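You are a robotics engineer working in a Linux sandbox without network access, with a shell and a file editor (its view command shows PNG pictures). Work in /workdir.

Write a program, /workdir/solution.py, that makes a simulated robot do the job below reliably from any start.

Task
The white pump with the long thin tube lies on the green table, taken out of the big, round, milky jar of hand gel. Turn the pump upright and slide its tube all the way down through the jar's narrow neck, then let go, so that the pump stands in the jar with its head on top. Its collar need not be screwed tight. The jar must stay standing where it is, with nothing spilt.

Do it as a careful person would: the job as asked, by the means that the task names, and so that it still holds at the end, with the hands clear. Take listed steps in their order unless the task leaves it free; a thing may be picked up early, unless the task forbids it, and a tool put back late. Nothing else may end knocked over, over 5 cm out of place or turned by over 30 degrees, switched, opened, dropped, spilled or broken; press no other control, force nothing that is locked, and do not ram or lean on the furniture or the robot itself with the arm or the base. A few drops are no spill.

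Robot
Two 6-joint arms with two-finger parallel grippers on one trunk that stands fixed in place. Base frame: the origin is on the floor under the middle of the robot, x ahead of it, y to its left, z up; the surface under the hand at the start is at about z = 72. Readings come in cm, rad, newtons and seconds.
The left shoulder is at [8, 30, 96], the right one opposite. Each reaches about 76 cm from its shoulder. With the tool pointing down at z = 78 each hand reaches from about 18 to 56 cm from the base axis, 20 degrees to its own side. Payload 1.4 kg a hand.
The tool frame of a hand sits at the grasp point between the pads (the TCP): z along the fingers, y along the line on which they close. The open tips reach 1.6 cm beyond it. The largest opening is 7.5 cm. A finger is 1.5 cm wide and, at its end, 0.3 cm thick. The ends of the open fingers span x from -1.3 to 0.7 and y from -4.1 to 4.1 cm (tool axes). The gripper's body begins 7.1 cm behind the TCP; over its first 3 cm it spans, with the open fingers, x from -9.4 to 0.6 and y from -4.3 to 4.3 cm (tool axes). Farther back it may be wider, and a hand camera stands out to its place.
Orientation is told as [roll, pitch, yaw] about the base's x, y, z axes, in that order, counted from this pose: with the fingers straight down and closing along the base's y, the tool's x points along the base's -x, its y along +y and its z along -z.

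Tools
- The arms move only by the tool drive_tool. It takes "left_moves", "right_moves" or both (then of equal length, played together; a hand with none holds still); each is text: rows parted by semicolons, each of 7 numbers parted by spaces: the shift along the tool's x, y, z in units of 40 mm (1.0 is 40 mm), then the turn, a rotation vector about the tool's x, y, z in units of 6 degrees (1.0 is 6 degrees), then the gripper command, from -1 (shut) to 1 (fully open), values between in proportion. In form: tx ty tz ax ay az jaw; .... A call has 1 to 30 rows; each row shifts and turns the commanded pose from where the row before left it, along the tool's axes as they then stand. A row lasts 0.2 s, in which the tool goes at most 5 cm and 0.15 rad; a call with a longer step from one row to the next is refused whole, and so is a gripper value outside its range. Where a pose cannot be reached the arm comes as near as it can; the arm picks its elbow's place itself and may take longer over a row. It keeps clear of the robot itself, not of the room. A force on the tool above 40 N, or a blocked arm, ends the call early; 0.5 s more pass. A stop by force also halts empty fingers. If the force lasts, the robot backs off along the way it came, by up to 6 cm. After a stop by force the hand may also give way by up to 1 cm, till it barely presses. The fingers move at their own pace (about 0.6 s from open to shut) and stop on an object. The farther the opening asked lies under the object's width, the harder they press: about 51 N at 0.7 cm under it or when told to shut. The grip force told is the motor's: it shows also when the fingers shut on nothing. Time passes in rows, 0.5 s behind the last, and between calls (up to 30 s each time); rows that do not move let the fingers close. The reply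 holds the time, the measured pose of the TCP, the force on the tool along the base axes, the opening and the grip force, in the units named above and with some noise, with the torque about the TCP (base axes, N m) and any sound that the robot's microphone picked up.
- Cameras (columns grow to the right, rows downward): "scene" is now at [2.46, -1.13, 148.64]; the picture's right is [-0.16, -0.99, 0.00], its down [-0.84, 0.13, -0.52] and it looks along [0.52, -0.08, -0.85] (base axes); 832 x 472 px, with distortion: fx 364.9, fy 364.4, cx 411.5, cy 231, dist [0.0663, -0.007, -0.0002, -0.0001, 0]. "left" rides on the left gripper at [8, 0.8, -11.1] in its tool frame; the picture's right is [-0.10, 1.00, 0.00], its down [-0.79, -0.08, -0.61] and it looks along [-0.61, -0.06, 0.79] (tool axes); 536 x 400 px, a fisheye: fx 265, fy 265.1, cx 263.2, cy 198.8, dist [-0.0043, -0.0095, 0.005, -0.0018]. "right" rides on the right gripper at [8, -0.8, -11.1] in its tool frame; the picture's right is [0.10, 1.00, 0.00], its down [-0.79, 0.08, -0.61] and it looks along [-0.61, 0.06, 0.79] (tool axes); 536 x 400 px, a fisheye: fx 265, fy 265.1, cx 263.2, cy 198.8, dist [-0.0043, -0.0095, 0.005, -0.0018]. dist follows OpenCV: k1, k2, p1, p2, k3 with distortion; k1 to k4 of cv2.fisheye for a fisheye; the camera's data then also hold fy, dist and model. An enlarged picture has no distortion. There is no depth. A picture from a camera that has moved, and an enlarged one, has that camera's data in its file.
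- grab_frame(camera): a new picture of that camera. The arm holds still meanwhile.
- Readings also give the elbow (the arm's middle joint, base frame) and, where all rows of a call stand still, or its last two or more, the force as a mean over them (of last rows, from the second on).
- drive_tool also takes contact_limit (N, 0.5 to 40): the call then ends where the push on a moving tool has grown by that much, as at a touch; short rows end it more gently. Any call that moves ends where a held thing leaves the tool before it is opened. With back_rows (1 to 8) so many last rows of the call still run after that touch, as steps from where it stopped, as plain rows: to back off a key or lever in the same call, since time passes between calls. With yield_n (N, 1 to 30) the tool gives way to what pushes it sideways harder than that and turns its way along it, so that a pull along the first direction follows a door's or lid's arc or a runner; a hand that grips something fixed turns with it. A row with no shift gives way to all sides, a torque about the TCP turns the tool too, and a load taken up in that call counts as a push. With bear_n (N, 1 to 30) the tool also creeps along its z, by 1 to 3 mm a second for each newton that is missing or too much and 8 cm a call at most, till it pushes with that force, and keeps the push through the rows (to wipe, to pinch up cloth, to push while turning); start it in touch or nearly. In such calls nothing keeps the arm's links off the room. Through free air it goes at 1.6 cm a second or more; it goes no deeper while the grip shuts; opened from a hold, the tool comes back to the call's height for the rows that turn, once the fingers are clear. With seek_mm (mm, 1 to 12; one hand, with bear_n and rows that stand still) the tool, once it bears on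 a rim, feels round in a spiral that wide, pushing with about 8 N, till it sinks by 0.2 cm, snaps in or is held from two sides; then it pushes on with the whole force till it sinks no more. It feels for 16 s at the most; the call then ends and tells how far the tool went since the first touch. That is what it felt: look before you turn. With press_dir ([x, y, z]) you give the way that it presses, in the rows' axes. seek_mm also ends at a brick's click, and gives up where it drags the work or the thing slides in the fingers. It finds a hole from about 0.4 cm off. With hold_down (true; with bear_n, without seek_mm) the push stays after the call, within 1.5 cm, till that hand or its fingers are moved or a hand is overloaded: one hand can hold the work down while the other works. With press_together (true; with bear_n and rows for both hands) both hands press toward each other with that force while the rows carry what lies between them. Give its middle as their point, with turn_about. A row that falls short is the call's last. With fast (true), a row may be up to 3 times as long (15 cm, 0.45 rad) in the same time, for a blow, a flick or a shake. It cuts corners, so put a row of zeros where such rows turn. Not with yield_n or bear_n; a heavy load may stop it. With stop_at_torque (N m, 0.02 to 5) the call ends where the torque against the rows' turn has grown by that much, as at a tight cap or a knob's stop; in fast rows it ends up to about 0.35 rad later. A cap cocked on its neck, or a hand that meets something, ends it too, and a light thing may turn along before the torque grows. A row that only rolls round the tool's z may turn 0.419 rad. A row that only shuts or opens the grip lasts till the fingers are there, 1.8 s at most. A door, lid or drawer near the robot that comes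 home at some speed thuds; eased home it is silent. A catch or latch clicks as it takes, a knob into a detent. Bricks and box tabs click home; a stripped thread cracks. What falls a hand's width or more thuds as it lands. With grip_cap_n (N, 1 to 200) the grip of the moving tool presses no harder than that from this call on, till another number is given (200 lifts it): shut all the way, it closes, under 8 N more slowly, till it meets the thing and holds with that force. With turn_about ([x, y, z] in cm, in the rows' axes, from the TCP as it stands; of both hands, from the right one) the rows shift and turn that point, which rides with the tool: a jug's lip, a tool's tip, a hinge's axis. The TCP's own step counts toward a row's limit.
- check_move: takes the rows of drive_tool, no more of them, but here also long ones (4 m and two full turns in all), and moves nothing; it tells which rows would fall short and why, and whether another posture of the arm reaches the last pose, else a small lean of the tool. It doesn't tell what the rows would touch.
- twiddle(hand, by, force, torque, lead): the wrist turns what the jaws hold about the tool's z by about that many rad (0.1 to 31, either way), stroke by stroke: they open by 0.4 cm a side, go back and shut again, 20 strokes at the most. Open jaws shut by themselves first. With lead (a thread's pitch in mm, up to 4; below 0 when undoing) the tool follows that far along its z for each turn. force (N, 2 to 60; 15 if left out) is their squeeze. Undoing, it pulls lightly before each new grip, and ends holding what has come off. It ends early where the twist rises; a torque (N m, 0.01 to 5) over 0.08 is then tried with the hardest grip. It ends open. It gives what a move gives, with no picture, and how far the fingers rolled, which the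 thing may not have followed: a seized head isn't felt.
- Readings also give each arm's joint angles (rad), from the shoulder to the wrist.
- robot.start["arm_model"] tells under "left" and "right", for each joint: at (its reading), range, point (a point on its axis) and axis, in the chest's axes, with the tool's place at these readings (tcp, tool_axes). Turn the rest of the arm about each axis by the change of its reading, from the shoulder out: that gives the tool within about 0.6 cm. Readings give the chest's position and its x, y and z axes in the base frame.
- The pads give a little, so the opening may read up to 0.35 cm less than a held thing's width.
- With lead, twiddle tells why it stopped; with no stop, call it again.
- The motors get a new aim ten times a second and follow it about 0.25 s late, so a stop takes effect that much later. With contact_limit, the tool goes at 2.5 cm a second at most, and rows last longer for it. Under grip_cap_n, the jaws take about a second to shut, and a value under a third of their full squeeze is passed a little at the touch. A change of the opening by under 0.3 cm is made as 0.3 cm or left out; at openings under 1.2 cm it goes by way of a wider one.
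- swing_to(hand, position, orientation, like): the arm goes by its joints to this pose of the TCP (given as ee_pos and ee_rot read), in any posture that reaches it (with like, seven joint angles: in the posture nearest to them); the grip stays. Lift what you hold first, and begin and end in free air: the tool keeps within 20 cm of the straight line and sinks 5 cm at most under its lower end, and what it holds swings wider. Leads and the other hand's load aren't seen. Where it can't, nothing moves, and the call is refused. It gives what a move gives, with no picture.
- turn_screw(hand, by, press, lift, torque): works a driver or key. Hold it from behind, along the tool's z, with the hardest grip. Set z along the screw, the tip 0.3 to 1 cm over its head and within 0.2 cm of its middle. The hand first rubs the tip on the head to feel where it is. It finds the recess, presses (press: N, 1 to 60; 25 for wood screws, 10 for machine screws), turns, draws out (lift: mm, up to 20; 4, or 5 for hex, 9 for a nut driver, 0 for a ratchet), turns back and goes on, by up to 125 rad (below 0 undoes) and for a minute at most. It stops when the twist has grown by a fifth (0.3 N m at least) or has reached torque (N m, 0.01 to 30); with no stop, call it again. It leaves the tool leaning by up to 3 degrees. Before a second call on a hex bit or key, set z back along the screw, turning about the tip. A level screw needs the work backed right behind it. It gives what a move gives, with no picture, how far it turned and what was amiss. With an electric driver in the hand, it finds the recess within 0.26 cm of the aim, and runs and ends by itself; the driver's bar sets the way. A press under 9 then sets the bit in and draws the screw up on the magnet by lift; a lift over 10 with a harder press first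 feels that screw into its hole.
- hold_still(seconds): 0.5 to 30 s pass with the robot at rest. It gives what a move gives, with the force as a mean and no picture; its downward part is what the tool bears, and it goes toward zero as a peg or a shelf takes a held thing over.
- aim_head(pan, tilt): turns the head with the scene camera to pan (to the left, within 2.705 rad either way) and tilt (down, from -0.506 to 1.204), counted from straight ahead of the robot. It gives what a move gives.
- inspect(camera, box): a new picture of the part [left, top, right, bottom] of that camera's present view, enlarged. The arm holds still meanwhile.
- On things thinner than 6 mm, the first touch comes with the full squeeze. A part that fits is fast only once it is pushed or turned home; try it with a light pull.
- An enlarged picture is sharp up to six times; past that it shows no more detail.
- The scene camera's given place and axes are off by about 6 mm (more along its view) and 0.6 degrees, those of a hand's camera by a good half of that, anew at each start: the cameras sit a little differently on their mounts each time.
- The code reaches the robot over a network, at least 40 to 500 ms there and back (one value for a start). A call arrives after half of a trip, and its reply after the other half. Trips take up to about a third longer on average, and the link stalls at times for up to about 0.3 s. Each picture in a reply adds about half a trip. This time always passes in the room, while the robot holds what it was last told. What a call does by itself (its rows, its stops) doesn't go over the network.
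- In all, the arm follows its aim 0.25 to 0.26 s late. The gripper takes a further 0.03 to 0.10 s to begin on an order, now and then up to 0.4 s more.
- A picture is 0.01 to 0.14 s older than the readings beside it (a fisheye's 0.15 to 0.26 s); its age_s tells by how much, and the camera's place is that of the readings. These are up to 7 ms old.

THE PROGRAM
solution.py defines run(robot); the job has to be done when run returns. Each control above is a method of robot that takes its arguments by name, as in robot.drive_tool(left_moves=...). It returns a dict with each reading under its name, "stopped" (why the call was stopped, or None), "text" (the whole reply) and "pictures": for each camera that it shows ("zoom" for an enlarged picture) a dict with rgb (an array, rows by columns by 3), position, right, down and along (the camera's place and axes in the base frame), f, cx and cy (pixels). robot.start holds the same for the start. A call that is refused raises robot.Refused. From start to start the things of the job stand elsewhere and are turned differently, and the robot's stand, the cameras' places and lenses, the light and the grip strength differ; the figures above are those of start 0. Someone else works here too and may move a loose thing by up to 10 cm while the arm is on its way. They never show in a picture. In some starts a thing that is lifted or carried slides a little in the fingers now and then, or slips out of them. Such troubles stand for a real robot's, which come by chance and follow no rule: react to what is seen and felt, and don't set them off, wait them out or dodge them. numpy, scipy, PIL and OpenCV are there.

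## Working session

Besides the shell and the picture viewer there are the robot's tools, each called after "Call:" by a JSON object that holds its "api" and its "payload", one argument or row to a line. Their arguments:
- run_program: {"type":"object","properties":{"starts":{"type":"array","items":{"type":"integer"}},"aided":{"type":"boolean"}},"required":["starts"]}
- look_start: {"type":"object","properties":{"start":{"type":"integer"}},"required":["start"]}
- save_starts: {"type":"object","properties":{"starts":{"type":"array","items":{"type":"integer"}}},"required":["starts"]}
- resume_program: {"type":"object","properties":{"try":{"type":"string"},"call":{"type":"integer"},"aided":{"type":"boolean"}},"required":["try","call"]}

Start 0 reads:
time_s: 0.0
left_ee_pos: [39.35, 29.89, 88.76]
left_ee_rot: [0.005, 0.016, -0.01]
left_contact_force: [-0.6, -0.3, 1.1]
left_moment: [0.01, 0.02, 0.04]
left_finger_gap: 7.49
left_grasp_force: 0.1
left_joint angles: [0.005, 0.466, 0.0, 1.621, 1.072, 1.576, -0.005]
left_elbow: [19.91, 29.89, 119.6]
right_ee_pos: [39.6, -29.88, 88.57]
right_ee_rot: [0.007, 0.004, 0.005]
right_contact_force: [0.0, 0.2, -0.2]
right_moment: [0.01, -0.01, -0.03]
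right_finger_gap: 7.49
right_grasp_force: 0.1
right_joint angles: [0.002, 0.466, 0.0, 1.627, 1.052, 1.564, -0.005]
right_elbow: [19.88, -30.02, 119.61]
chest position: [0.03, -0.0, 95.99]
chest axes: [[1.0, 0.0, 0.0], [0.0, 1.0, 0.0], [0.0, 0.0, 1.0]]
head pan, tilt: [-0.159, 1.021]
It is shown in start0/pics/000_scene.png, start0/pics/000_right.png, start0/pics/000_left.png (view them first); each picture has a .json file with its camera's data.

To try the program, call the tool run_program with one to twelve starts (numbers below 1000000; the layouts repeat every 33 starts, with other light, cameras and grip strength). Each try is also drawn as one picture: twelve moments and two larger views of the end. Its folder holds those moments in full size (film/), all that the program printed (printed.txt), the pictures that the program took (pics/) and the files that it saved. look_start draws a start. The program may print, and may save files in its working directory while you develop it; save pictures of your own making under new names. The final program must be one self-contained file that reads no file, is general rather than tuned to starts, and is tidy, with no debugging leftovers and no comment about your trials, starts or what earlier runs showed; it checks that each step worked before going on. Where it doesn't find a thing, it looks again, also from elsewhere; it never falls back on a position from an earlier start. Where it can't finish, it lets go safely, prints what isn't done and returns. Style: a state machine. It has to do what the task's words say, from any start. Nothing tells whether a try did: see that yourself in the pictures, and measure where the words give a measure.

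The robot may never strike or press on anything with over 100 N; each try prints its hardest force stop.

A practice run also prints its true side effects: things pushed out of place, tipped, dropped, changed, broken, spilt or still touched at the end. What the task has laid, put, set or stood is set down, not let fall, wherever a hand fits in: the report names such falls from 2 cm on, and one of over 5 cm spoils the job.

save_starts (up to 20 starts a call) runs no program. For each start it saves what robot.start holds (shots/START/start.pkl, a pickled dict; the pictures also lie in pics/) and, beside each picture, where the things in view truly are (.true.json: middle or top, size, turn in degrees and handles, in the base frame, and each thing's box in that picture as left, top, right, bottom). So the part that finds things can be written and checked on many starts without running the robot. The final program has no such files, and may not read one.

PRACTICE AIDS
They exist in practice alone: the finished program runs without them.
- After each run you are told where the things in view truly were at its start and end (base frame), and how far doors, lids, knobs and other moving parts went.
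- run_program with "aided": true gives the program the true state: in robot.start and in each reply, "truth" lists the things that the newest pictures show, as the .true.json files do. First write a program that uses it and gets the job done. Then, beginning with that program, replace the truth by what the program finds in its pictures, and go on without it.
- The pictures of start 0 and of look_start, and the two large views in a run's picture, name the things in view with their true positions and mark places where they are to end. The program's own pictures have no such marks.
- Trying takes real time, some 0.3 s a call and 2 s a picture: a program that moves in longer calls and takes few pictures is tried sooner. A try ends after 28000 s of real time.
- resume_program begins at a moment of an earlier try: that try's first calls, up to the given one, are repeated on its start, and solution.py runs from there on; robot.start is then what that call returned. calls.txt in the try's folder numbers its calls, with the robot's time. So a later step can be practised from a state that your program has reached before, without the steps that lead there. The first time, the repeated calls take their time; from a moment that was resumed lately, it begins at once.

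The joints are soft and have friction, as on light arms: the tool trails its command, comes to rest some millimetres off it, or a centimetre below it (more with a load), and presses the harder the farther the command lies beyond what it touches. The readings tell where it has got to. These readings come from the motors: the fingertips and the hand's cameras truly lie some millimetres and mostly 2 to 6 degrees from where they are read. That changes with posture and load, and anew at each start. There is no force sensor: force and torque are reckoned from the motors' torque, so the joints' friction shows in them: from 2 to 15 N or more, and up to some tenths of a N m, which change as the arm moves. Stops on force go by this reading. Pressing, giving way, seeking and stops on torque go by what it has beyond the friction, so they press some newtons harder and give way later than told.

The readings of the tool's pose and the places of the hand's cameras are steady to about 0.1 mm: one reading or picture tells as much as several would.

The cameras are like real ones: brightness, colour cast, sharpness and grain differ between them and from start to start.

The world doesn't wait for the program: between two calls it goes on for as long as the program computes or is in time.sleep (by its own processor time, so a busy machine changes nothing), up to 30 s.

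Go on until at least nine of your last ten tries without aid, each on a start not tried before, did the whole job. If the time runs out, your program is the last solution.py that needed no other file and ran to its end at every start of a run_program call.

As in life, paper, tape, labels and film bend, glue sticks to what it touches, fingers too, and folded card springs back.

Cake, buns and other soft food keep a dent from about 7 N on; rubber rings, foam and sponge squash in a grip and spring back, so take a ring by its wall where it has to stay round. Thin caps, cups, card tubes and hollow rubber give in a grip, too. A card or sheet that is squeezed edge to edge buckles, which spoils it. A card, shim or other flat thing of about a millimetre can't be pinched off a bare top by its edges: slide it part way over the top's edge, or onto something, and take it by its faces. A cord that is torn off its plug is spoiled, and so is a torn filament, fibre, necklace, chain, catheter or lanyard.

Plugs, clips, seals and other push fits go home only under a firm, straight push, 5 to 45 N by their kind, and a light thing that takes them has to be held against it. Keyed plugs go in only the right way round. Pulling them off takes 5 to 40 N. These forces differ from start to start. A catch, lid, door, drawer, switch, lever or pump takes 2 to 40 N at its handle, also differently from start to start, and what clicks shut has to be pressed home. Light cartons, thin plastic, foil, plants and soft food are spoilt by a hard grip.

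```bash
cd /workdir; ls -laR . | head -50; cat start0/pics/*.json; nproc; python3 -c "import cv2, scipy, numpy; print(cv2.__version__, scipy.__version__, numpy.__version__)"
```

```text
.:
total 16
drwxr-xr-x  4 agent agent 4096 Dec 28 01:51 .
drwxr-xr-x 22 root  root  4096 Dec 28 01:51 ..
drwxr-xr-x  2 agent agent 4096 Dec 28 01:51 pics
drwxr-xr-x  3 agent agent 4096 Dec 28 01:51 start0

./pics:
total 8
drwxr-xr-x 2 agent agent 4096 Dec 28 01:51 .
drwxr-xr-x 4 agent agent 4096 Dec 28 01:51 ..

./start0:
total 12
drwxr-xr-x 3 agent agent 4096 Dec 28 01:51 .
drwxr-xr-x 4 agent agent 4096 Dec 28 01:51 ..
drwxr-xr-x 2 agent agent 4096 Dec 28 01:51 pics

./start0/pics:
total 1112
drwxr-xr-x 2 agent agent   4096 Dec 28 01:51 .
drwxr-xr-x 3 agent agent   4096 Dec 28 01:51 ..
-rw-r--r-- 1 agent agent    273 Jan  1  1970 000_left.json
-rw-r--r-- 1 agent agent 311683 Jan  1  1970 000_left.png
-rw-r--r-- 1 agent agent    273 Jan  1  1970 000_right.json
-rw-r--r-- 1 agent agent 317560 Jan  1  1970 000_right.png
-rw-r--r-- 1 agent agent    274 Jan  1  1970 000_scene.json
-rw-r--r-- 1 agent agent 481287 Jan  1  1970 000_scene.png
{"position": [31.42, 30.82, 99.92], "right": [0.1078, 0.9942, 0.0042], "down": [0.7967, -0.0889, 0.5977], "along": [0.5946, -0.0612, -0.8017], "f": 265.0, "cx": 263.2, "cy": 198.8, "fy": 265.1, "dist": [-0.0043, -0.0095, 0.005, -0.0018], "model": "fisheye", "age_s": 0.183}{"position": [31.65, -30.67, 99.67], "right": [-0.1033, 0.9946, 0.0075], "down": [0.7895, 0.0774, 0.6089], "along": [0.6051, 0.0689, -0.7931], "f": 265.0, "cx": 263.2, "cy": 198.8, "fy": 265.1, "dist": [-0.0043, -0.0095, 0.005, -0.0018], "model": "fisheye", "age_s": 0.193}{"position": [2.46, -1.13, 148.64], "right": [-0.1583, -0.9874, 0.0], "down": [-0.8416, 0.1349, -0.523], "along": [0.5164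, -0.0828, -0.8523], "f": 364.9, "cx": 411.5, "cy": 231.0, "fy": 364.4, "dist": [0.0663, -0.007, -0.0002, -0.0001, 0], "model": "radial", "age_s": 0.038}2
4.12.0 1.16.1 2.3.5
```

View /workdir/start0/pics/000_scene.png

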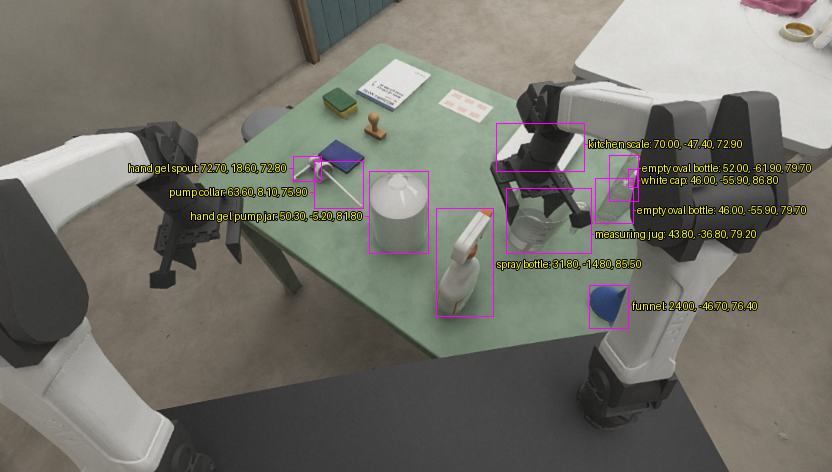

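View /workdir/start0/pics/000_right.png

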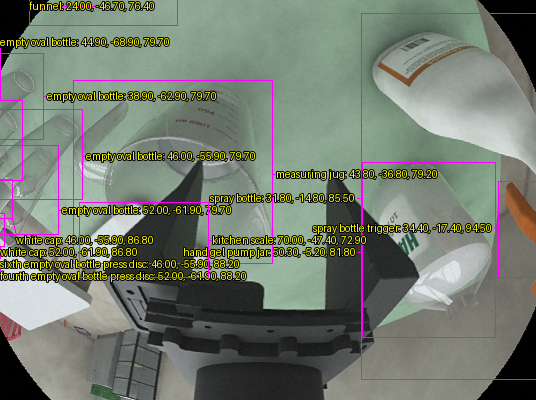

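View /workdir/start0/pics/000_left.png

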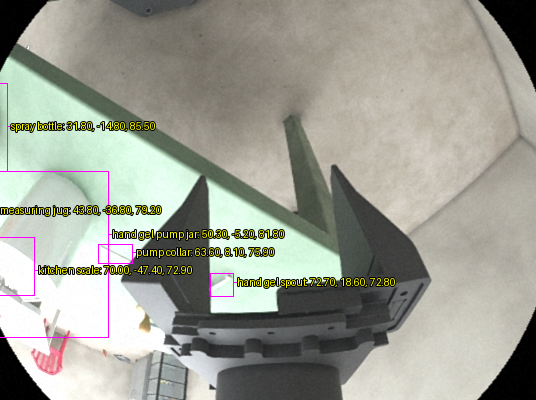

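Call:
{"api": "save_starts", "payload": {
  "starts": [0,1,2,3,4,5,6,7,8,9,10,11,12,13,14,15,16,17,18,19]
}}

```text
shots/0: start.pkl, pics/000_scene.true.json, pics/000_right.true.json, pics/000_left.true.json
shots/1: start.pkl, pics/000_scene.true.json, pics/000_right.true.json, pics/000_left.true.json
shots/2: start.pkl, pics/000_scene.true.json, pics/000_right.true.json, pics/000_left.true.json
shots/3: start.pkl, pics/000_scene.true.json, pics/000_right.true.json, pics/000_left.true.json
shots/4: start.pkl, pics/000_scene.true.json, pics/000_right.true.json, pics/000_left.true.json
shots/5: start.pkl, pics/000_scene.true.json, pics/000_right.true.json, pics/000_left.true.json
shots/6: start.pkl, pics/000_scene.true.json, pics/000_right.true.json, pics/000_left.true.json
shots/7: start.pkl, pics/000_scene.true.json, pics/000_right.true.json, pics/000_left.true.json
shots/8: start.pkl, pics/000_scene.true.json, pics/000_right.true.json, pics/000_left.true.json
shots/9: start.pkl, pics/000_scene.true.json, pics/000_right.true.json, pics/000_left.true.json
shots/10: start.pkl, pics/000_scene.true.json, pics/000_right.true.json, pics/000_left.true.json
shots/11: start.pkl, pics/000_scene.true.json, pics/000_right.true.json, pics/000_left.true.json
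shots/12: start.pkl, pics/000_scene.true.json, pics/000_right.true.json, pics/000_left.true.json
shots/13: start.pkl, pics/000_scene.true.json, pics/000_right.true.json, pics/000_left.true.json
shots/14: start.pkl, pics/000_scene.true.json, pics/000_right.true.json, pics/000_left.true.json
shots/15: start.pkl, pics/000_scene.true.json, pics/000_right.true.json, pics/000_left.true.json
shots/16: start.pkl, pics/000_scene.true.json, pics/000_right.true.json, pics/000_left.true.json
shots/17: start.pkl, pics/000_scene.true.json, pics/000_right.true.json, pics/000_left.true.json
shots/18: start.pkl, pics/000_scene.true.json, pics/000_right.true.json, pics/000_left.true.json
shots/19: start.pkl, pics/000_scene.true.json, pics/000_right.true.json, pics/000_left.true.json
```

Call:
{"api": "save_starts", "payload": {
  "starts": [20,21,22,23,24,25,26,27,28,29,30,31,32,33,34,35,36,37,38,39]
}}

```text
shots/20: start.pkl, pics/000_scene.true.json, pics/000_right.true.json, pics/000_left.true.json
shots/21: start.pkl, pics/000_scene.true.json, pics/000_right.true.json, pics/000_left.true.json
shots/22: start.pkl, pics/000_scene.true.json, pics/000_right.true.json, pics/000_left.true.json
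shots/23: start.pkl, pics/000_scene.true.json, pics/000_right.true.json, pics/000_left.true.json
shots/24: start.pkl, pics/000_scene.true.json, pics/000_right.true.json, pics/000_left.true.json
shots/25: start.pkl, pics/000_scene.true.json, pics/000_right.true.json, pics/000_left.true.json
shots/26: start.pkl, pics/000_scene.true.json, pics/000_right.true.json, pics/000_left.true.json
shots/27: start.pkl, pics/000_scene.true.json, pics/000_right.true.json, pics/000_left.true.json
shots/28: start.pkl, pics/000_scene.true.json, pics/000_right.true.json, pics/000_left.true.json
shots/29: start.pkl, pics/000_scene.true.json, pics/000_right.true.json, pics/000_left.true.json
shots/30: start.pkl, pics/000_scene.true.json, pics/000_right.true.json, pics/000_left.true.json
shots/31: start.pkl, pics/000_scene.true.json, pics/000_right.true.json, pics/000_left.true.json
shots/32: start.pkl, pics/000_scene.true.json, pics/000_right.true.json, pics/000_left.true.json
shots/33: start.pkl, pics/000_scene.true.json, pics/000_right.true.json, pics/000_left.true.json
shots/34: start.pkl, pics/000_scene.true.json, pics/000_right.true.json, pics/000_left.true.json
shots/35: start.pkl, pics/000_scene.true.json, pics/000_right.true.json, pics/000_left.true.json
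shots/36: start.pkl, pics/000_scene.true.json, pics/000_right.true.json, pics/000_left.true.json
shots/37: start.pkl, pics/000_scene.true.json, pics/000_right.true.json, pics/000_left.true.json
shots/38: start.pkl, pics/000_scene.true.json, pics/000_right.true.json, pics/000_left.true.json
shots/39: start.pkl, pics/000_scene.true.json, pics/000_right.true.json, pics/000_left.true.json
```

```bash
cd /workdir; ls shots/0 shots/0/pics; cat shots/0/pics/000_scene.true.json; python3 -c "
import pickle,pprint
s=pickle.load(open('shots/0/start.pkl','rb'))
for k,v in s.items():
    if k=='pictures':
        for c,p in v.items(): print(c,{a:(b if a!='rgb' else b.shape) for a,b in p.items()})
    else: print(k,v)
"
```

```text
shots/0:
pics
start.pkl

shots/0/pics:
000_left.json
000_left.png
000_left.true.json
000_right.json
000_right.png
000_right.true.json
000_scene.json
000_scene.png
000_scene.true.json
{"time_s": 0.0, "things": [{"name": "pump collar", "centre": [63.6, 8.1, 75.9], "size": [4.7, 4.7, 19.4], "yaw": 77.0, "tilt": 100, "foot_top_z": [71.6, 80.2], "box": [314, 161, 363, 208]}, {"name": "hand gel pump jar", "centre": [50.3, -5.2, 81.8], "size": [12.8, 12.8, 19.7], "yaw": 22.0, "tilt": 0, "foot_top_z": [72.0, 91.7], "box": [369, 171, 428, 253]}, {"name": "measuring jug", "centre": [43.8, -36.8, 79.2], "size": [17.3, 12.0, 14.5], "yaw": -105.0, "tilt": 0, "foot_top_z": [72.0, 86.5], "handles": [[41.8, -44.5, 80.0]], "box": [506, 188, 591, 253]}, {"name": "spray bottle trigger", "centre": [34.4, -17.4, 94.5], "handles": [[34.9, -17.9, 94.0]], "moves": "turns", "axis": [0.71, 0.71, 0.0], "pivot": [34.1, -17.1, 96.8], "now": -0.0, "shut_open": [0.0, 20.0]}, {"name": "spray bottle", "centre": [31.8, -14.8, 85.5], "size": [11.1, 5.8, 27.0], "yaw": 135.0, "tilt": 0, "foot_top_z":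 [72.0, 99.0], "box": [436, 208, 493, 316]}, {"name": "funnel", "centre": [24.0, -46.7, 76.4], "size": [9.4, 8.0, 8.8], "yaw": 165.0, "tilt": 0, "foot_top_z": [72.0, 80.7], "box": [589, 285, 628, 328]}, {"name": "sixth empty oval bottle press disc", "centre": [46.0, -55.9, 88.2], "handles": [[46.0, -56.6, 88.4]], "moves": "turns", "axis": [1.0, 0.09, 0.0], "pivot": [46.0, -55.9, 88.1], "now": 0.0, "shut_open": [0.0, 22.0]}, {"name": "white cap", "centre": [46.0, -55.9, 86.8], "size": [2.6, 2.5, 2.2], "yaw": 65.0, "tilt": 0, "foot_top_z": [85.6, 87.9], "box": [628, 169, 637, 187]}, {"name": "empty oval bottle", "centre": [46.0, -55.9, 79.7], "size": [6.5, 3.6, 15.4], "yaw": 65.0, "tilt": 0, "foot_top_z": [72.0, 87.4], "box": [595, 178, 633, 223]}, {"name": "empty oval bottle", "centre": [38.9, -62.9, 79.7], "size": [6.5, 3.6, 15.4], "yaw": 58.0, "tilt": 0, "foot_top_z": [72.0, 87.4]}, {"name": "fourth empty oval bottle press disc", "centre": [52.0, -61.9, 88.2], "handles": [[51.4, -61.4, 88.4]], "moves": "turns", "axis": [-0.63, -0.78, 0.0], "pivot": [52.0, -61.9, 88.1], "now": 0.0, "shut_open": [0.0, 22.0]}, {"name": "white cap", "centre": [52.0, -61.9, 86.8], "size": [2.6, 2.5, 2.2], "yaw": 51.0, "tilt": 0, "foot_top_z": [85.6, 87.9]}, {"name": "empty oval bottle", "centre": [52.0, -61.9, 79.7], "size": [6.5, 3.6, 15.4], "yaw": 51.0, "tilt": 0, "foot_top_z": [72.0, 87.4], "box": [609, 155, 638, 201]}, {"name": "kitchen scale", "centre": [70.0, -47.4, 72.9], "size": [17.0, 22.0, 1.8], "yaw": 45.0, "tilt": 0, "foot_top_z": [72.0, 73.8], "box": [496, 123, 584, 171]}, {"name": "hand gel spout", "centre": [72.7, 18.6, 72.8], "handles": [[72.8, 18.5, 72.8]], "moves": "turns", "axis": [0.86, 0.49, -0.17], "pivot": [75.2, 14.7, 73.6], "now": -0.0, "shut_open": [-180.0, 180.0],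 "box": [293, 156, 321, 181]}, {"name": "empty oval bottle", "centre": [44.9, -68.9, 79.7], "size": [6.5, 3.6, 15.4], "yaw": 44.0, "tilt": 0, "foot_top_z": [72.0, 87.4]}]}stopped None
text time_s: 0.0
left_ee_pos: [39.35, 29.89, 88.76]
left_ee_rot: [0.005, 0.016, -0.01]
left_contact_force: [-0.6, -0.3, 1.1]
left_moment: [0.01, 0.02, 0.04]
left_finger_gap: 7.49
left_grasp_force: 0.1
left_joint angles: [0.005, 0.466, 0.0, 1.621, 1.072, 1.576, -0.005]
left_elbow: [19.91, 29.89, 119.6]
right_ee_pos: [39.6, -29.88, 88.57]
right_ee_rot: [0.007, 0.004, 0.005]
right_contact_force: [0.0, 0.2, -0.2]
right_moment: [0.01, -0.01, -0.03]
right_finger_gap: 7.49
right_grasp_force: 0.1
right_joint angles: [0.002, 0.466, 0.0, 1.627, 1.052, 1.564, -0.005]
right_elbow: [19.88, -30.02, 119.61]
chest position: [0.03, -0.0, 95.99]
chest axes: [[1.0, 0.0, 0.0], [0.0, 1.0, 0.0], [0.0, 0.0, 1.0]]
head pan, tilt: [-0.159, 1.021]
time_s 0.0
left_ee_pos [39.35, 29.89, 88.76]
left_ee_rot [0.005, 0.016, -0.01]
left_contact_force [-0.6, -0.3, 1.1]
left_moment [0.01, 0.02, 0.04]
left_finger_gap 7.49
left_grasp_force 0.1
left_joint angles [0.005, 0.466, 0.0, 1.621, 1.072, 1.576, -0.005]
left_elbow [19.91, 29.89, 119.6]
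right_ee_pos [39.6, -29.88, 88.57]
right_ee_rot [0.007, 0.004, 0.005]
right_contact_force [0.0, 0.2, -0.2]
right_moment [0.01, -0.01, -0.03]
right_finger_gap 7.49
right_grasp_force 0.1
right_joint angles [0.002, 0.466, 0.0, 1.627, 1.052, 1.564, -0.005]
right_elbow [19.88, -30.02, 119.61]
chest position [0.03, -0.0, 95.99]
chest axes [[1.0, 0.0, 0.0], [0.0, 1.0, 0.0], [0.0, 0.0, 1.0]]
head pan, tilt [-0.159, 1.021]
scene {'position': array([  2.46,  -1.13, 148.64]), 'right': array([-0.1583, -0.9874,  0.    ]), 'down': array([-0.8416,  0.1349, -0.523 ]), 'along': array([ 0.5164, -0.0828, -0.8523]), 'f': 364.9, 'cx': 411.5, 'cy': 231.0, 'fy': 364.4, 'dist': array([ 0.0663, -0.007 , -0.0002, -0.0001,  0.    ]), 'model': 'radial', 'age_s': 0.038, 'rgb': (472, 832, 3)}
right {'position': array([ 31.65, -30.67,  99.67]), 'right': array([-0.1033,  0.9946,  0.0075]), 'down': array([0.7895, 0.0774, 0.6089]), 'along': array([ 0.6051,  0.0689, -0.7931]), 'f': 265.0, 'cx': 263.2, 'cy': 198.8, 'fy': 265.1, 'dist': array([-0.0043, -0.0095,  0.005 , -0.0018]), 'model': 'fisheye', 'age_s': 0.193, 'rgb': (400, 536, 3)}
left {'position': array([31.42, 30.82, 99.92]), 'right': array([0.1078, 0.9942, 0.0042]), 'down': array([ 0.7967, -0.0889,  0.5977]), 'along': array([ 0.5946, -0.0612, -0.8017]), 'f': 265.0, 'cx': 263.2, 'cy': 198.8, 'fy': 265.1, 'dist': array([-0.0043, -0.0095,  0.005 , -0.0018]), 'model': 'fisheye', 'age_s': 0.183, 'rgb': (400, 536, 3)}
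arm_model {'left': {'at': [0.00593, 0.466, 0.0, 1.62089, 1.07111, 1.57638, -0.00436], 'range': [[-2.58309, 3.01942], [-1.53589, 2.05949], [0.0, 0.0], [0.03491, 3.05433], [-1.53589, 1.53589], [0.03491, 3.10669], [-2.05949, 2.05949]], 'point': [[6.0, 30.0, -4.09], [8.0, 29.99, 0.0], [8.0, 29.99, 0.0], [19.86, 29.91, 23.59], [44.13, 29.77, 16.72], [47.96, 29.75, 9.25], [43.95, 29.79, 5.79]], 'axis': [[0.0, 0.0, -1.0], [0.006, 1.0, 0.0], [0.0, 0.0, 0.0], [0.006, 1.0, 0.0], [0.006, 1.0, 0.0], [0.9999, -0.006, -0.0163], [0.0163, -0.0057, 0.9999]], 'slides': [False, False, False, False, False, False, False], 'tcp': [39.34, 29.91, -7.24], 'tool_axes': [[-0.9998, 0.0104, 0.0164], [0.0105, 0.9999, 0.0056], [-0.0163, 0.0057, -0.9999]]}, 'right': {'at': [0.00105, 0.46565, 0.0, 1.627, 1.05226, 1.56399, -0.00471], 'range': [[-2.58309, 3.01942], [-1.53589, 2.05949], [0.0, 0.0], [0.03491, 3.05433], [-1.53589, 1.53589], [0.03491, 3.10669], [-2.05949, 2.05949]], 'point': [[6.0, -30.0, -4.09], [8.0, -30.0, 0.0], [8.0, -30.0, 0.0], [19.85, -29.98, 23.59], [44.08, -29.96, 16.58], [48.01, -29.95, 9.16], [44.05, -29.93, 5.65]], 'axis': [[0.0, 0.0, 1.0], [-0.0011, 1.0, 0.0], [0.0, 0.0, 0.0], [-0.0011, 1.0, 0.0], [-0.0011, 1.0, 0.0], [-1.0, -0.0011, 0.0035], [-0.0035, 0.0067, -1.0]], 'slides': [False, False, False, False, False, False, False], 'tcp': [39.6, -29.87, -7.44], 'tool_axes': [[-1.0, -0.0059, 0.0034], [-0.0059, 1.0, 0.0067], [-0.0035, 0.0067, -1.0]]}}
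```

```bash
cd /workdir; mkdir -p w; python3 -c "
import json,pickle
from PIL import Image
for s in range(40):
    t=json.load(open(f'shots/{s}/pics/000_scene.true.json'))
    st=pickle.load(open(f'shots/{s}/start.pkl','rb'))
    d={x['name']:x for x in t['things']}
    p=d.get('pump collar',{});j=d.get('hand gel pump jar',{});sp=d.get('hand gel spout',{}); sb=d.get('spray bottle',{})
    print(s,'pump',p.get('centre'),p.get('size'),p.get('yaw'),p.get('tilt'),p.get('foot_top_z'),'| piv',sp.get('pivot'),sp.get('axis'),sp.get('centre'),'| jar',j.get('centre'),j.get('size'),j.get('yaw'),'| spray',sb.get('centre'),st['head pan, tilt'],st['chest position'])
for k in range(5):
    im=Image.new('RGB',(832*2,472*4))
    for i in range(8):
        im.paste(Image.open(f'shots/{k*8+i}/pics/000_scene.png'),(832*(i%2),472*(i//2)))
    im.save(f'w/sheet{k}.png')
"
```

```text
0 pump [63.6, 8.1, 75.9] [4.7, 4.7, 19.4] 77.0 100 [71.6, 80.2] | piv [75.2, 14.7, 73.6] [0.86, 0.49, -0.17] [72.7, 18.6, 72.8] | jar [50.3, -5.2, 81.8] [12.8, 12.8, 19.7] 22.0 | spray [31.8, -14.8, 85.5] [-0.159, 1.021] [0.03, -0.0, 95.99]
1 pump [63.7, 7.9, 75.9] [4.7, 4.7, 19.4] 78.0 100 [71.6, 80.2] | piv [75.1, 14.7, 73.6] [0.85, 0.5, -0.17] [72.6, 18.5, 72.8] | jar [74.0, -11.6, 81.8] [12.8, 12.8, 19.7] 99.0 | spray [31.8, -14.8, 85.5] [0.318, 0.737] [-0.01, 0.02, 96.01]
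2 pump [60.4, 11.8, 75.9] [4.7, 4.7, 19.4] 77.0 100 [71.6, 80.2] | piv [71.9, 18.5, 73.6] [0.85, 0.5, -0.17] [69.4, 22.3, 72.8] | jar [57.9, -1.8, 81.8] [12.8, 12.8, 19.7] -127.0 | spray [28.3, -11.3, 85.5] [0.36, 0.833] [-0.01, -0.01, 96.0]
3 pump [60.1, 11.4, 75.9] [4.7, 4.7, 19.4] 78.0 100 [71.6, 80.2] | piv [71.5, 18.3, 73.6] [0.84, 0.51, -0.17] [69.0, 22.1, 72.8] | jar [55.6, -18.2, 81.8] [12.8, 12.8, 19.7] -83.0 | spray [28.3, -11.3, 85.5] [0.089, 0.983] [-0.01, -0.01, 96.0]
4 pump [60.4, 11.7, 75.9] [4.7, 4.7, 19.4] 78.0 100 [71.6, 80.2] | piv [71.8, 18.5, 73.6] [0.85, 0.51, -0.17] [69.3, 22.4, 72.8] | jar [63.2, -12.2, 81.8] [12.8, 12.8, 19.7] -149.0 | spray [28.3, -11.3, 85.5] [0.002, 0.763] [0.01, 0.0, 95.99]
5 pump [67.5, 11.7, 75.9] [4.7, 4.7, 19.4] 78.0 100 [71.6, 80.2] | piv None None None | jar [59.8, -8.1, 81.8] [12.8, 12.8, 19.7] -81.0 | spray [35.4, -11.3, 85.5] [-0.394, 0.857] [-0.0, -0.01, 96.0]
6 pump [60.4, 11.7, 75.9] [4.7, 4.7, 19.4] 78.0 100 [71.6, 80.2] | piv [71.9, 18.5, 73.6] [0.85, 0.5, -0.17] [69.4, 22.4, 72.8] | jar [43.5, -1.6, 81.8] [12.8, 12.8, 19.7] 138.0 | spray [28.3, -11.3, 85.5] [-0.12, 1.058] [-0.0, -0.0, 96.0]
7 pump [60.4, 11.7, 75.9] [4.7, 4.7, 19.4] 78.0 100 [71.6, 80.2] | piv [71.9, 18.5, 73.6] [0.85, 0.5, -0.17] [69.4, 22.4, 72.8] | jar [66.3, -10.0, 81.8] [12.8, 12.8, 19.7] -177.0 | spray [28.3, -11.3, 85.5] [0.243, 0.757] [0.01, -0.0, 96.0]
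8 pump [67.6, 11.5, 75.9] [4.7, 4.7, 19.4] 78.0 100 [71.6, 80.2] | piv None None None | jar [56.1, -8.6, 81.8] [12.8, 12.8, 19.7] -169.0 | spray [35.4, -11.3, 85.5] [-0.276, 0.846] [0.02, -0.01, 96.01]
9 pump [60.5, 11.6, 75.9] [4.7, 4.7, 19.4] 78.0 100 [71.6, 80.2] | piv [71.9, 18.5, 73.6] [0.84, 0.51, -0.17] [69.4, 22.3, 72.8] | jar [62.1, -2.0, 81.8] [12.8, 12.8, 19.7] 145.0 | spray [28.3, -11.3, 85.5] [-0.36, 1.012] [-0.01, 0.01, 96.0]
10 pump [59.9, 11.8, 75.9] [4.7, 4.7, 19.4] 76.0 100 [71.6, 80.2] | piv [71.6, 18.2, 73.6] [0.86, 0.47, -0.17] [69.2, 22.1, 72.8] | jar [68.2, -8.6, 81.8] [12.8, 12.8, 19.7] 136.0 | spray [28.3, -11.3, 85.5] [0.236, 0.846] [0.0, -0.0, 96.01]
11 pump [60.4, 11.7, 75.9] [4.7, 4.7, 19.4] 78.0 100 [71.6, 80.2] | piv [71.8, 18.5, 73.6] [0.85, 0.51, -0.17] [69.3, 22.4, 72.8] | jar [65.8, -14.8, 81.8] [12.8, 12.8, 19.7] 31.0 | spray [28.3, -11.3, 85.5] [0.044, 0.792] [-0.0, 0.01, 96.0]
12 pump [60.1, 12.2, 75.9] [4.7, 4.7, 19.4] 75.0 100 [71.6, 80.2] | piv [71.9, 18.4, 73.6] [0.87, 0.46, -0.17] [69.6, 22.4, 72.8] | jar [53.3, -9.5, 81.8] [12.8, 12.8, 19.7] -21.0 | spray [28.3, -11.3, 85.5] [0.129, 0.977] [-0.01, 0.01, 96.0]
13 pump [60.0, 11.9, 75.9] [4.7, 4.7, 19.4] 76.0 100 [71.6, 80.2] | piv [71.7, 18.2, 73.6] [0.87, 0.47, -0.17] [69.3, 22.2, 72.8] | jar [53.0, -13.5, 81.8] [12.8, 12.8, 19.7] -99.0 | spray [28.3, -11.3, 85.5] [0.161, 1.012] [0.0, -0.01, 96.0]
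14 pump [63.5, 8.2, 75.9] [4.7, 4.7, 19.4] 76.0 100 [71.6, 80.2] | piv [75.1, 14.7, 73.6] [0.86, 0.48, -0.17] [72.7, 18.6, 72.8] | jar [65.6, -20.2, 81.8] [12.8, 12.8, 19.7] 100.0 | spray [31.8, -14.8, 85.5] [-0.141, 0.824] [-0.0, 0.01, 95.98]
15 pump [63.2, 8.8, 75.9] [4.7, 4.7, 19.4] 73.0 100 [71.6, 80.2] | piv [75.2, 14.6, 73.6] [0.89, 0.43, -0.17] [73.1, 18.7, 72.8] | jar [69.8, -14.2, 81.8] [12.8, 12.8, 19.7] -104.0 | spray [31.8, -14.8, 85.5] [0.349, 0.932] [-0.0, 0.0, 96.0]
16 pump [59.4, 16.0, 75.9] [4.7, 4.7, 19.4] 122.0 100 [71.6, 80.2] | piv [62.8, 28.8, 73.6] [0.25, 0.95, -0.17] [58.3, 29.8, 72.8] | jar [60.5, -6.3, 81.8] [12.8, 12.8, 19.7] -85.0 | spray [53.0, -23.0, 85.5] [-0.131, 0.754] [-0.02, -0.01, 96.0]
17 pump [60.3, 11.8, 75.9] [4.7, 4.7, 19.4] 77.0 100 [71.6, 80.2] | piv [71.8, 18.5, 73.6] [0.85, 0.5, -0.17] [69.3, 22.4, 72.8] | jar [58.1, -9.0, 81.8] [12.8, 12.8, 19.7] 77.0 | spray [28.3, -11.3, 85.5] [-0.035, 0.899] [0.01, -0.02, 96.0]
18 pump [49.6, 15.6, 75.9] [4.7, 4.7, 19.4] 123.0 100 [71.6, 80.2] | piv [52.8, 28.5, 73.6] [0.24, 0.96, -0.17] [48.3, 29.5, 72.8] | jar [63.7, -10.4, 81.8] [12.8, 12.8, 19.7] 91.0 | spray [43.0, -23.0, 85.5] [0.03, 0.881] [0.01, -0.01, 95.98]
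19 pump [63.9, 8.2, 75.9] [4.7, 4.7, 19.4] 77.0 100 [71.6, 80.2] | piv [75.4, 14.9, 73.6] [0.85, 0.5, -0.17] [72.9, 18.8, 72.8] | jar [49.1, -2.8, 81.8] [12.8, 12.8, 19.7] 116.0 | spray [31.8, -14.8, 85.5] [0.337, 1.047] [-0.0, 0.0, 96.01]
20 pump [59.9, 11.7, 75.9] [4.7, 4.7, 19.4] 76.0 100 [71.6, 80.2] | piv [71.6, 18.2, 73.6] [0.86, 0.48, -0.17] [69.2, 22.2, 72.8] | jar [71.3, -11.3, 81.8] [12.8, 12.8, 19.7] -31.0 | spray [28.3, -11.3, 85.5] [-0.23, 0.934] [-0.01, -0.0, 96.01]
21 pump [60.3, 11.6, 75.9] [4.7, 4.7, 19.4] 78.0 100 [71.6, 80.2] | piv [71.8, 18.3, 73.6] [0.85, 0.5, -0.17] [69.3, 22.2, 72.8] | jar [46.2, -11.4, 81.8] [12.8, 12.8, 19.7] 38.0 | spray [28.3, -11.3, 85.5] [0.258, 0.972] [-0.0, 0.01, 95.98]
22 pump [59.9, 12.6, 75.9] [4.7, 4.7, 19.4] 74.0 100 [71.6, 80.2] | piv [71.8, 18.6, 73.6] [0.88, 0.44, -0.17] [69.6, 22.6, 72.8] | jar [42.6, -3.2, 81.8] [12.8, 12.8, 19.7] -10.0 | spray [28.3, -11.3, 85.5] [-0.061, 1.087] [-0.01, 0.0, 95.99]
23 pump [60.2, 12.0, 75.9] [4.7, 4.7, 19.4] 77.0 100 [71.6, 80.2] | piv [71.8, 18.5, 73.6] [0.86, 0.49, -0.17] [69.4, 22.4, 72.8] | jar [44.0, -2.4, 81.8] [12.8, 12.8, 19.7] -169.0 | spray [28.3, -11.3, 85.5] [0.098, 0.85] [0.01, -0.0, 95.99]
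24 pump [60.2, 11.5, 75.9] [4.7, 4.7, 19.4] 78.0 100 [71.6, 80.2] | piv [71.6, 18.2, 73.6] [0.85, 0.5, -0.17] [69.1, 22.1, 72.8] | jar [61.9, -8.8, 81.8] [12.8, 12.8, 19.7] -133.0 | spray [28.3, -11.3, 85.5] [-0.058, 0.923] [0.01, 0.01, 95.99]
25 pump [60.4, 11.5, 75.9] [4.7, 4.7, 19.4] 78.0 100 [71.6, 80.2] | piv [71.8, 18.4, 73.6] [0.84, 0.51, -0.17] [69.3, 22.3, 72.8] | jar [54.2, -6.2, 81.8] [12.8, 12.8, 19.7] 163.0 | spray [28.3, -11.3, 85.5] [0.101, 1.08] [0.01, -0.01, 96.01]
26 pump [60.4, 11.7, 75.9] [4.7, 4.7, 19.4] 77.0 100 [71.6, 80.2] | piv [71.9, 18.5, 73.6] [0.85, 0.5, -0.17] [69.4, 22.4, 72.8] | jar [58.2, -18.7, 81.8] [12.8, 12.8, 19.7] -1.0 | spray [28.3, -11.3, 85.5] [-0.248, 0.808] [0.01, -0.01, 95.99]
27 pump [60.3, 11.8, 75.9] [4.7, 4.7, 19.4] 77.0 100 [71.6, 80.2] | piv [71.9, 18.4, 73.6] [0.86, 0.49, -0.17] [69.4, 22.3, 72.8] | jar [66.1, -9.3, 81.8] [12.8, 12.8, 19.7] 37.0 | spray [28.3, -11.3, 85.5] [0.318, 0.974] [0.01, -0.0, 96.0]
28 pump [48.7, 6.0, 75.9] [4.7, 4.7, 19.4] 120.0 100 [71.6, 80.2] | piv [52.6, 18.8, 73.6] [0.29, 0.94, -0.17] [48.2, 19.9, 72.8] | jar [64.1, -0.5, 81.8] [12.8, 12.8, 19.7] -166.0 | spray [43.0, -33.0, 85.5] [0.115, 0.899] [-0.01, -0.0, 96.0]
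29 pump [67.2, 11.4, 75.9] [4.7, 4.7, 19.4] 78.0 100 [71.6, 80.2] | piv None None None | jar [52.7, -4.7, 81.8] [12.8, 12.8, 19.7] -142.0 | spray [35.4, -11.3, 85.5] [-0.281, 0.782] [0.0, 0.02, 96.0]
30 pump [63.2, 8.8, 75.9] [4.7, 4.7, 19.4] 73.0 100 [71.6, 80.2] | piv [75.2, 14.6, 73.6] [0.89, 0.43, -0.17] [73.1, 18.7, 72.8] | jar [69.9, -19.9, 81.8] [12.8, 12.8, 19.7] -132.0 | spray [31.8, -14.8, 85.5] [-0.515, 0.848] [0.0, -0.01, 96.01]
31 pump [63.8, 8.2, 75.9] [4.7, 4.7, 19.4] 77.0 100 [71.6, 80.2] | piv [75.3, 15.0, 73.6] [0.85, 0.5, -0.17] [72.9, 18.9, 72.8] | jar [63.9, -2.6, 81.8] [12.8, 12.8, 19.7] -33.0 | spray [31.8, -14.8, 85.5] [-0.157, 0.873] [0.0, 0.0, 96.01]
32 pump [60.2, 12.0, 75.9] [4.7, 4.7, 19.4] 76.0 100 [71.6, 80.2] | piv [71.9, 18.5, 73.6] [0.86, 0.48, -0.17] [69.5, 22.4, 72.8] | jar [65.7, -6.2, 81.8] [12.8, 12.8, 19.7] 70.0 | spray [28.3, -11.3, 85.5] [-0.017, 0.983] [0.0, 0.01, 96.0]
33 pump [63.5, 8.2, 75.9] [4.7, 4.7, 19.4] 76.0 100 [71.6, 80.2] | piv [75.1, 14.7, 73.6] [0.86, 0.48, -0.17] [72.7, 18.6, 72.8] | jar [50.3, -5.2, 81.8] [12.8, 12.8, 19.7] 22.0 | spray [31.8, -14.8, 85.5] [0.346, 1.154] [0.02, 0.01, 96.0]
34 pump [63.9, 8.2, 75.9] [4.7, 4.7, 19.4] 78.0 100 [71.6, 80.2] | piv [75.4, 15.0, 73.6] [0.85, 0.5, -0.17] [72.9, 18.8, 72.8] | jar [74.0, -11.6, 81.8] [12.8, 12.8, 19.7] 99.0 | spray [31.8, -14.8, 85.5] [0.061, 0.815] [0.01, 0.01, 95.99]
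35 pump [60.0, 11.8, 75.9] [4.7, 4.7, 19.4] 76.0 100 [71.6, 80.2] | piv [71.7, 18.2, 73.6] [0.87, 0.47, -0.17] [69.3, 22.2, 72.8] | jar [57.9, -1.8, 81.8] [12.8, 12.8, 19.7] -127.0 | spray [28.3, -11.3, 85.5] [-0.307, 0.958] [0.01, -0.01, 96.0]
36 pump [59.7, 12.3, 75.9] [4.7, 4.7, 19.4] 74.0 100 [71.6, 80.2] | piv [71.6, 18.3, 73.6] [0.88, 0.44, -0.17] [69.4, 22.3, 72.8] | jar [55.6, -18.2, 81.8] [12.8, 12.8, 19.7] -83.0 | spray [28.3, -11.3, 85.5] [-0.391, 0.864] [-0.0, -0.01, 95.99]
37 pump [60.3, 11.9, 75.9] [4.7, 4.7, 19.4] 77.0 100 [71.6, 80.2] | piv [71.8, 18.5, 73.6] [0.86, 0.49, -0.17] [69.4, 22.4, 72.8] | jar [63.2, -12.2, 81.8] [12.8, 12.8, 19.7] -149.0 | spray [28.3, -11.3, 85.5] [-0.271, 1.016] [0.01, 0.01, 96.0]
38 pump [67.1, 11.7, 75.9] [4.7, 4.7, 19.4] 76.0 100 [71.6, 80.2] | piv None None None | jar [59.8, -8.1, 81.8] [12.8, 12.8, 19.7] -81.0 | spray [35.4, -11.3, 85.5] [0.175, 0.799] [0.0, -0.01, 96.0]
39 pump [60.0, 11.7, 75.9] [4.7, 4.7, 19.4] 77.0 100 [71.6, 80.2] | piv [71.6, 18.3, 73.6] [0.85, 0.49, -0.17] [69.1, 22.2, 72.8] | jar [43.5, -1.6, 81.8] [12.8, 12.8, 19.7] 138.0 | spray [28.3, -11.3, 85.5] [0.014, 0.935] [0.0, 0.0, 95.98]
```

View /workdir/w/sheet0.png

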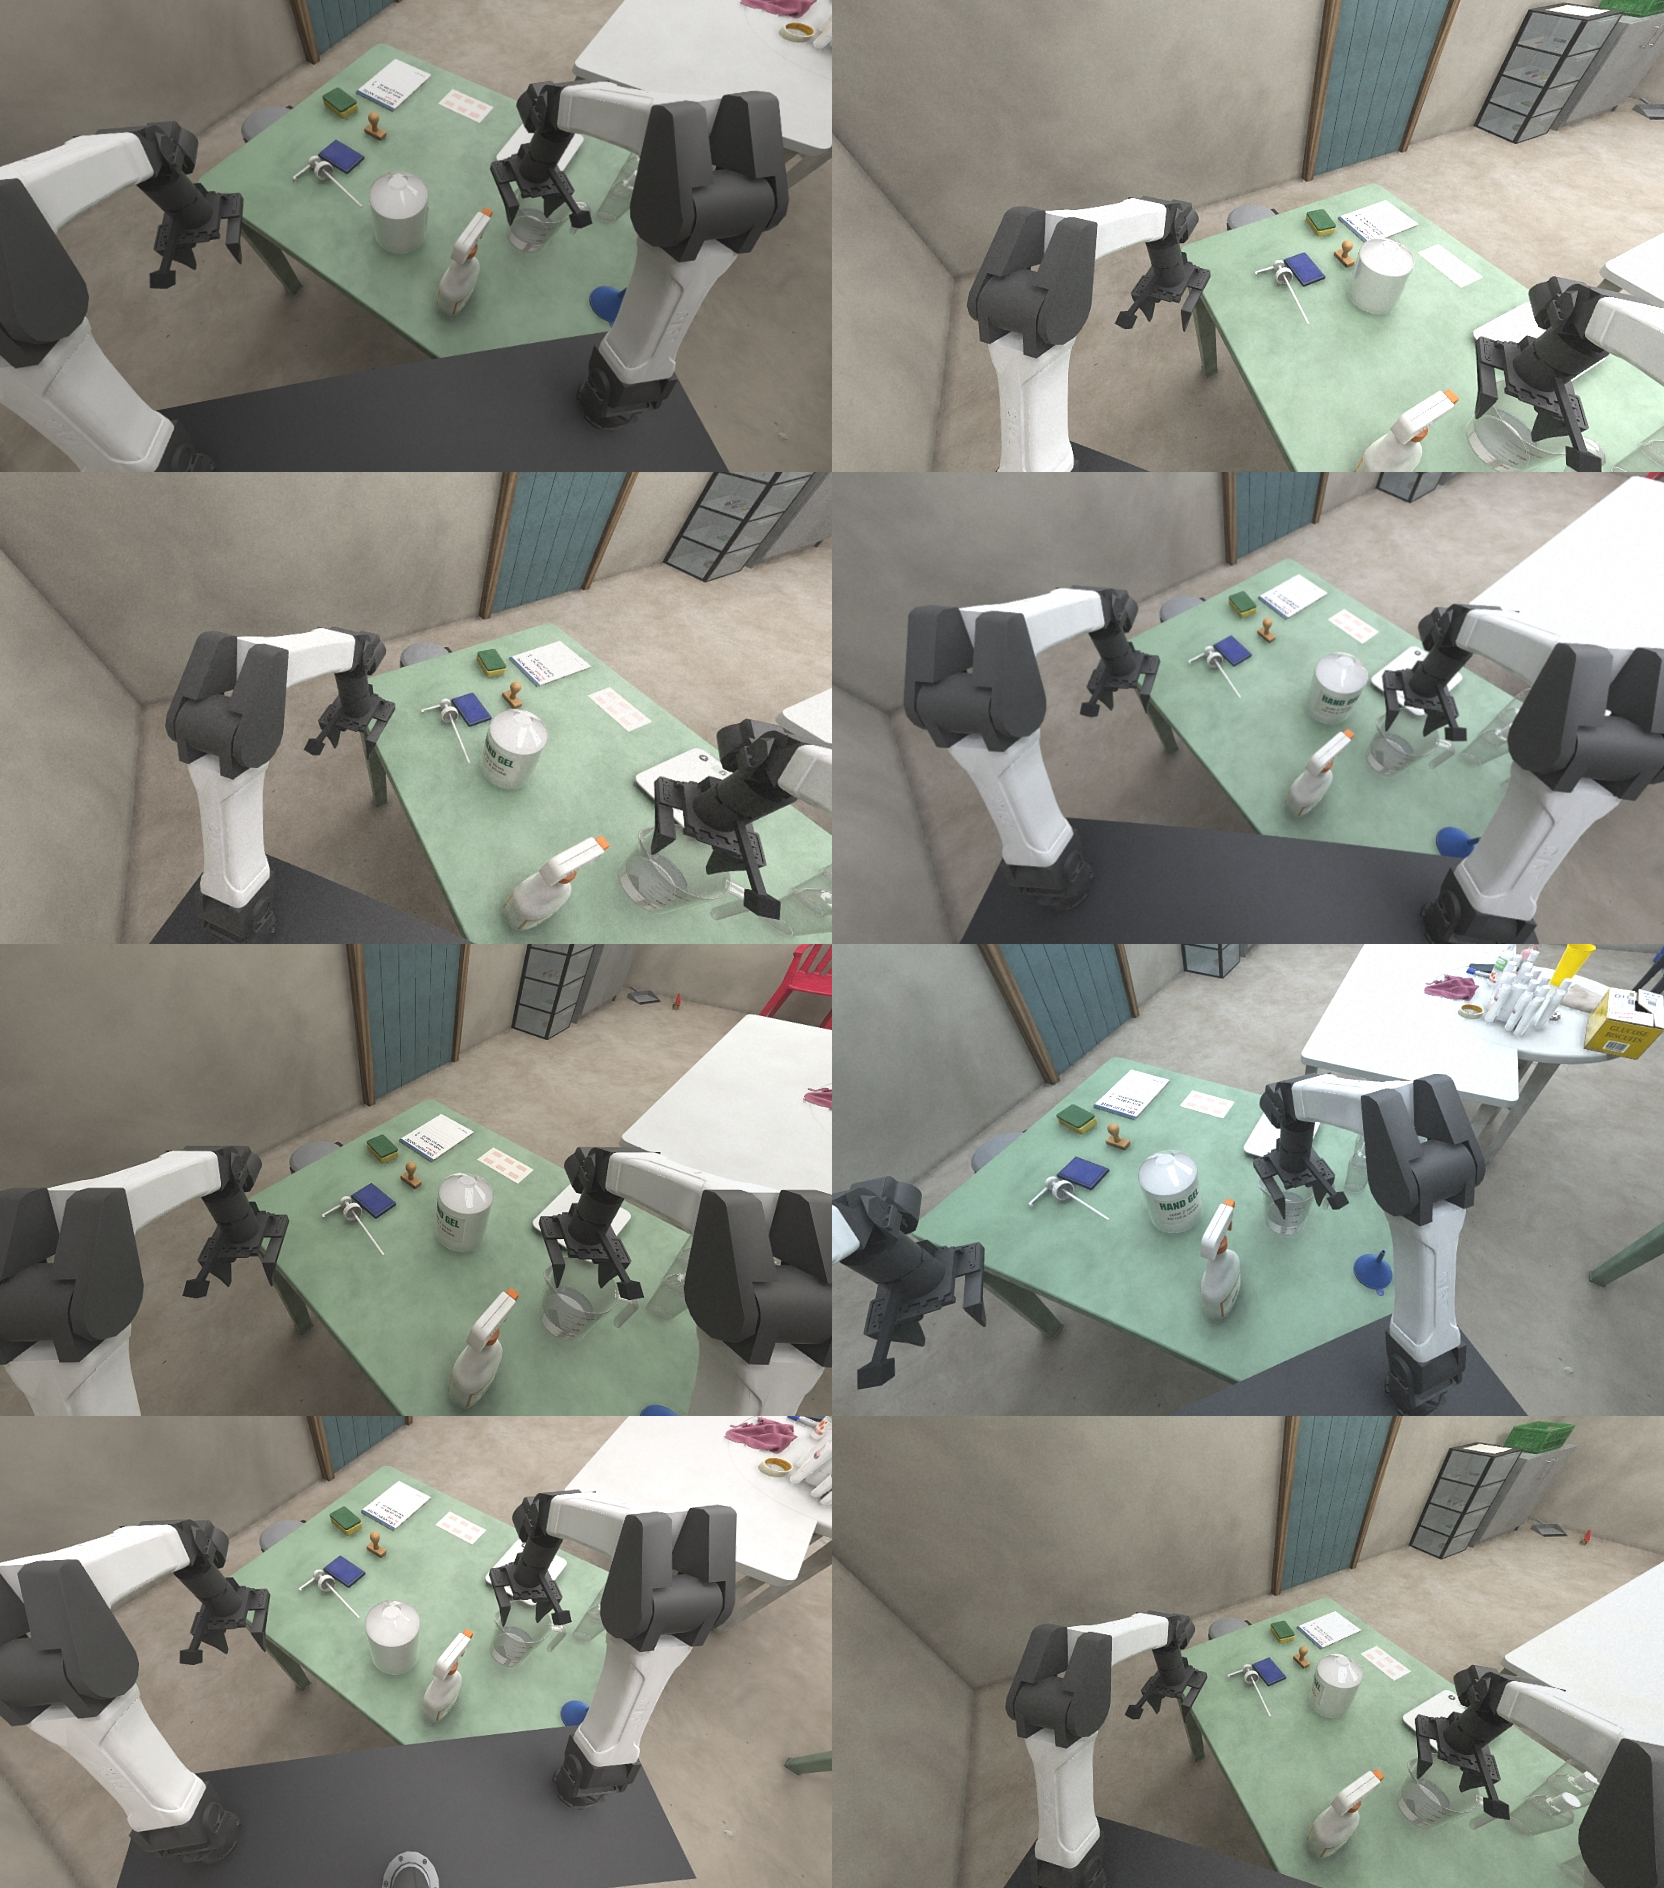

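```bash
cd /workdir; python3 -c "
from PIL import Image
im=Image.new('RGB',(832*2,472*2))
for i,s in enumerate([16,18,28,30]):
    im.paste(Image.open(f'shots/{s}/pics/000_scene.png'),(832*(i%2),472*(i//2)))
im.save(f'w/sheet.png')
"
cat > solution.py <<'E'
import numpy as np, pickle
def proj(c,p):
    d=np.array(p)-c['position']
    z=d@c['along']
    return c['cx']+c['f']*(d@c['right'])/z, c['cy']+c['f']*(d@c['down'])/z
def run(robot):
    r=robot.aim_head(pan=0.05,tilt=0.85)
    print(r['text']); print(r.keys(), r['pictures'].keys())
    r=robot.grab_frame(camera='scene')
    print(r['text']); print(r.keys())
    c=r['pictures']['scene']
    T={t['name']:t for t in r['truth']} if isinstance(r['truth'],list) else r['truth']
    print(T)
    for p,h in (([69,12,74],60),([50.3,-5.2,84],60),([50.3,-5.2,91],30),([73,14,74],30)):
        u,v=proj(c,p)
        z=robot.inspect(camera='scene',box=[int(u-h),int(v-h),int(u+h),int(v+h)])
        print(z['text']); print({k:(x if k!='rgb' else x.shape) for k,x in z['pictures']['zoom'].items()})
E
```

```text
(no output)
```

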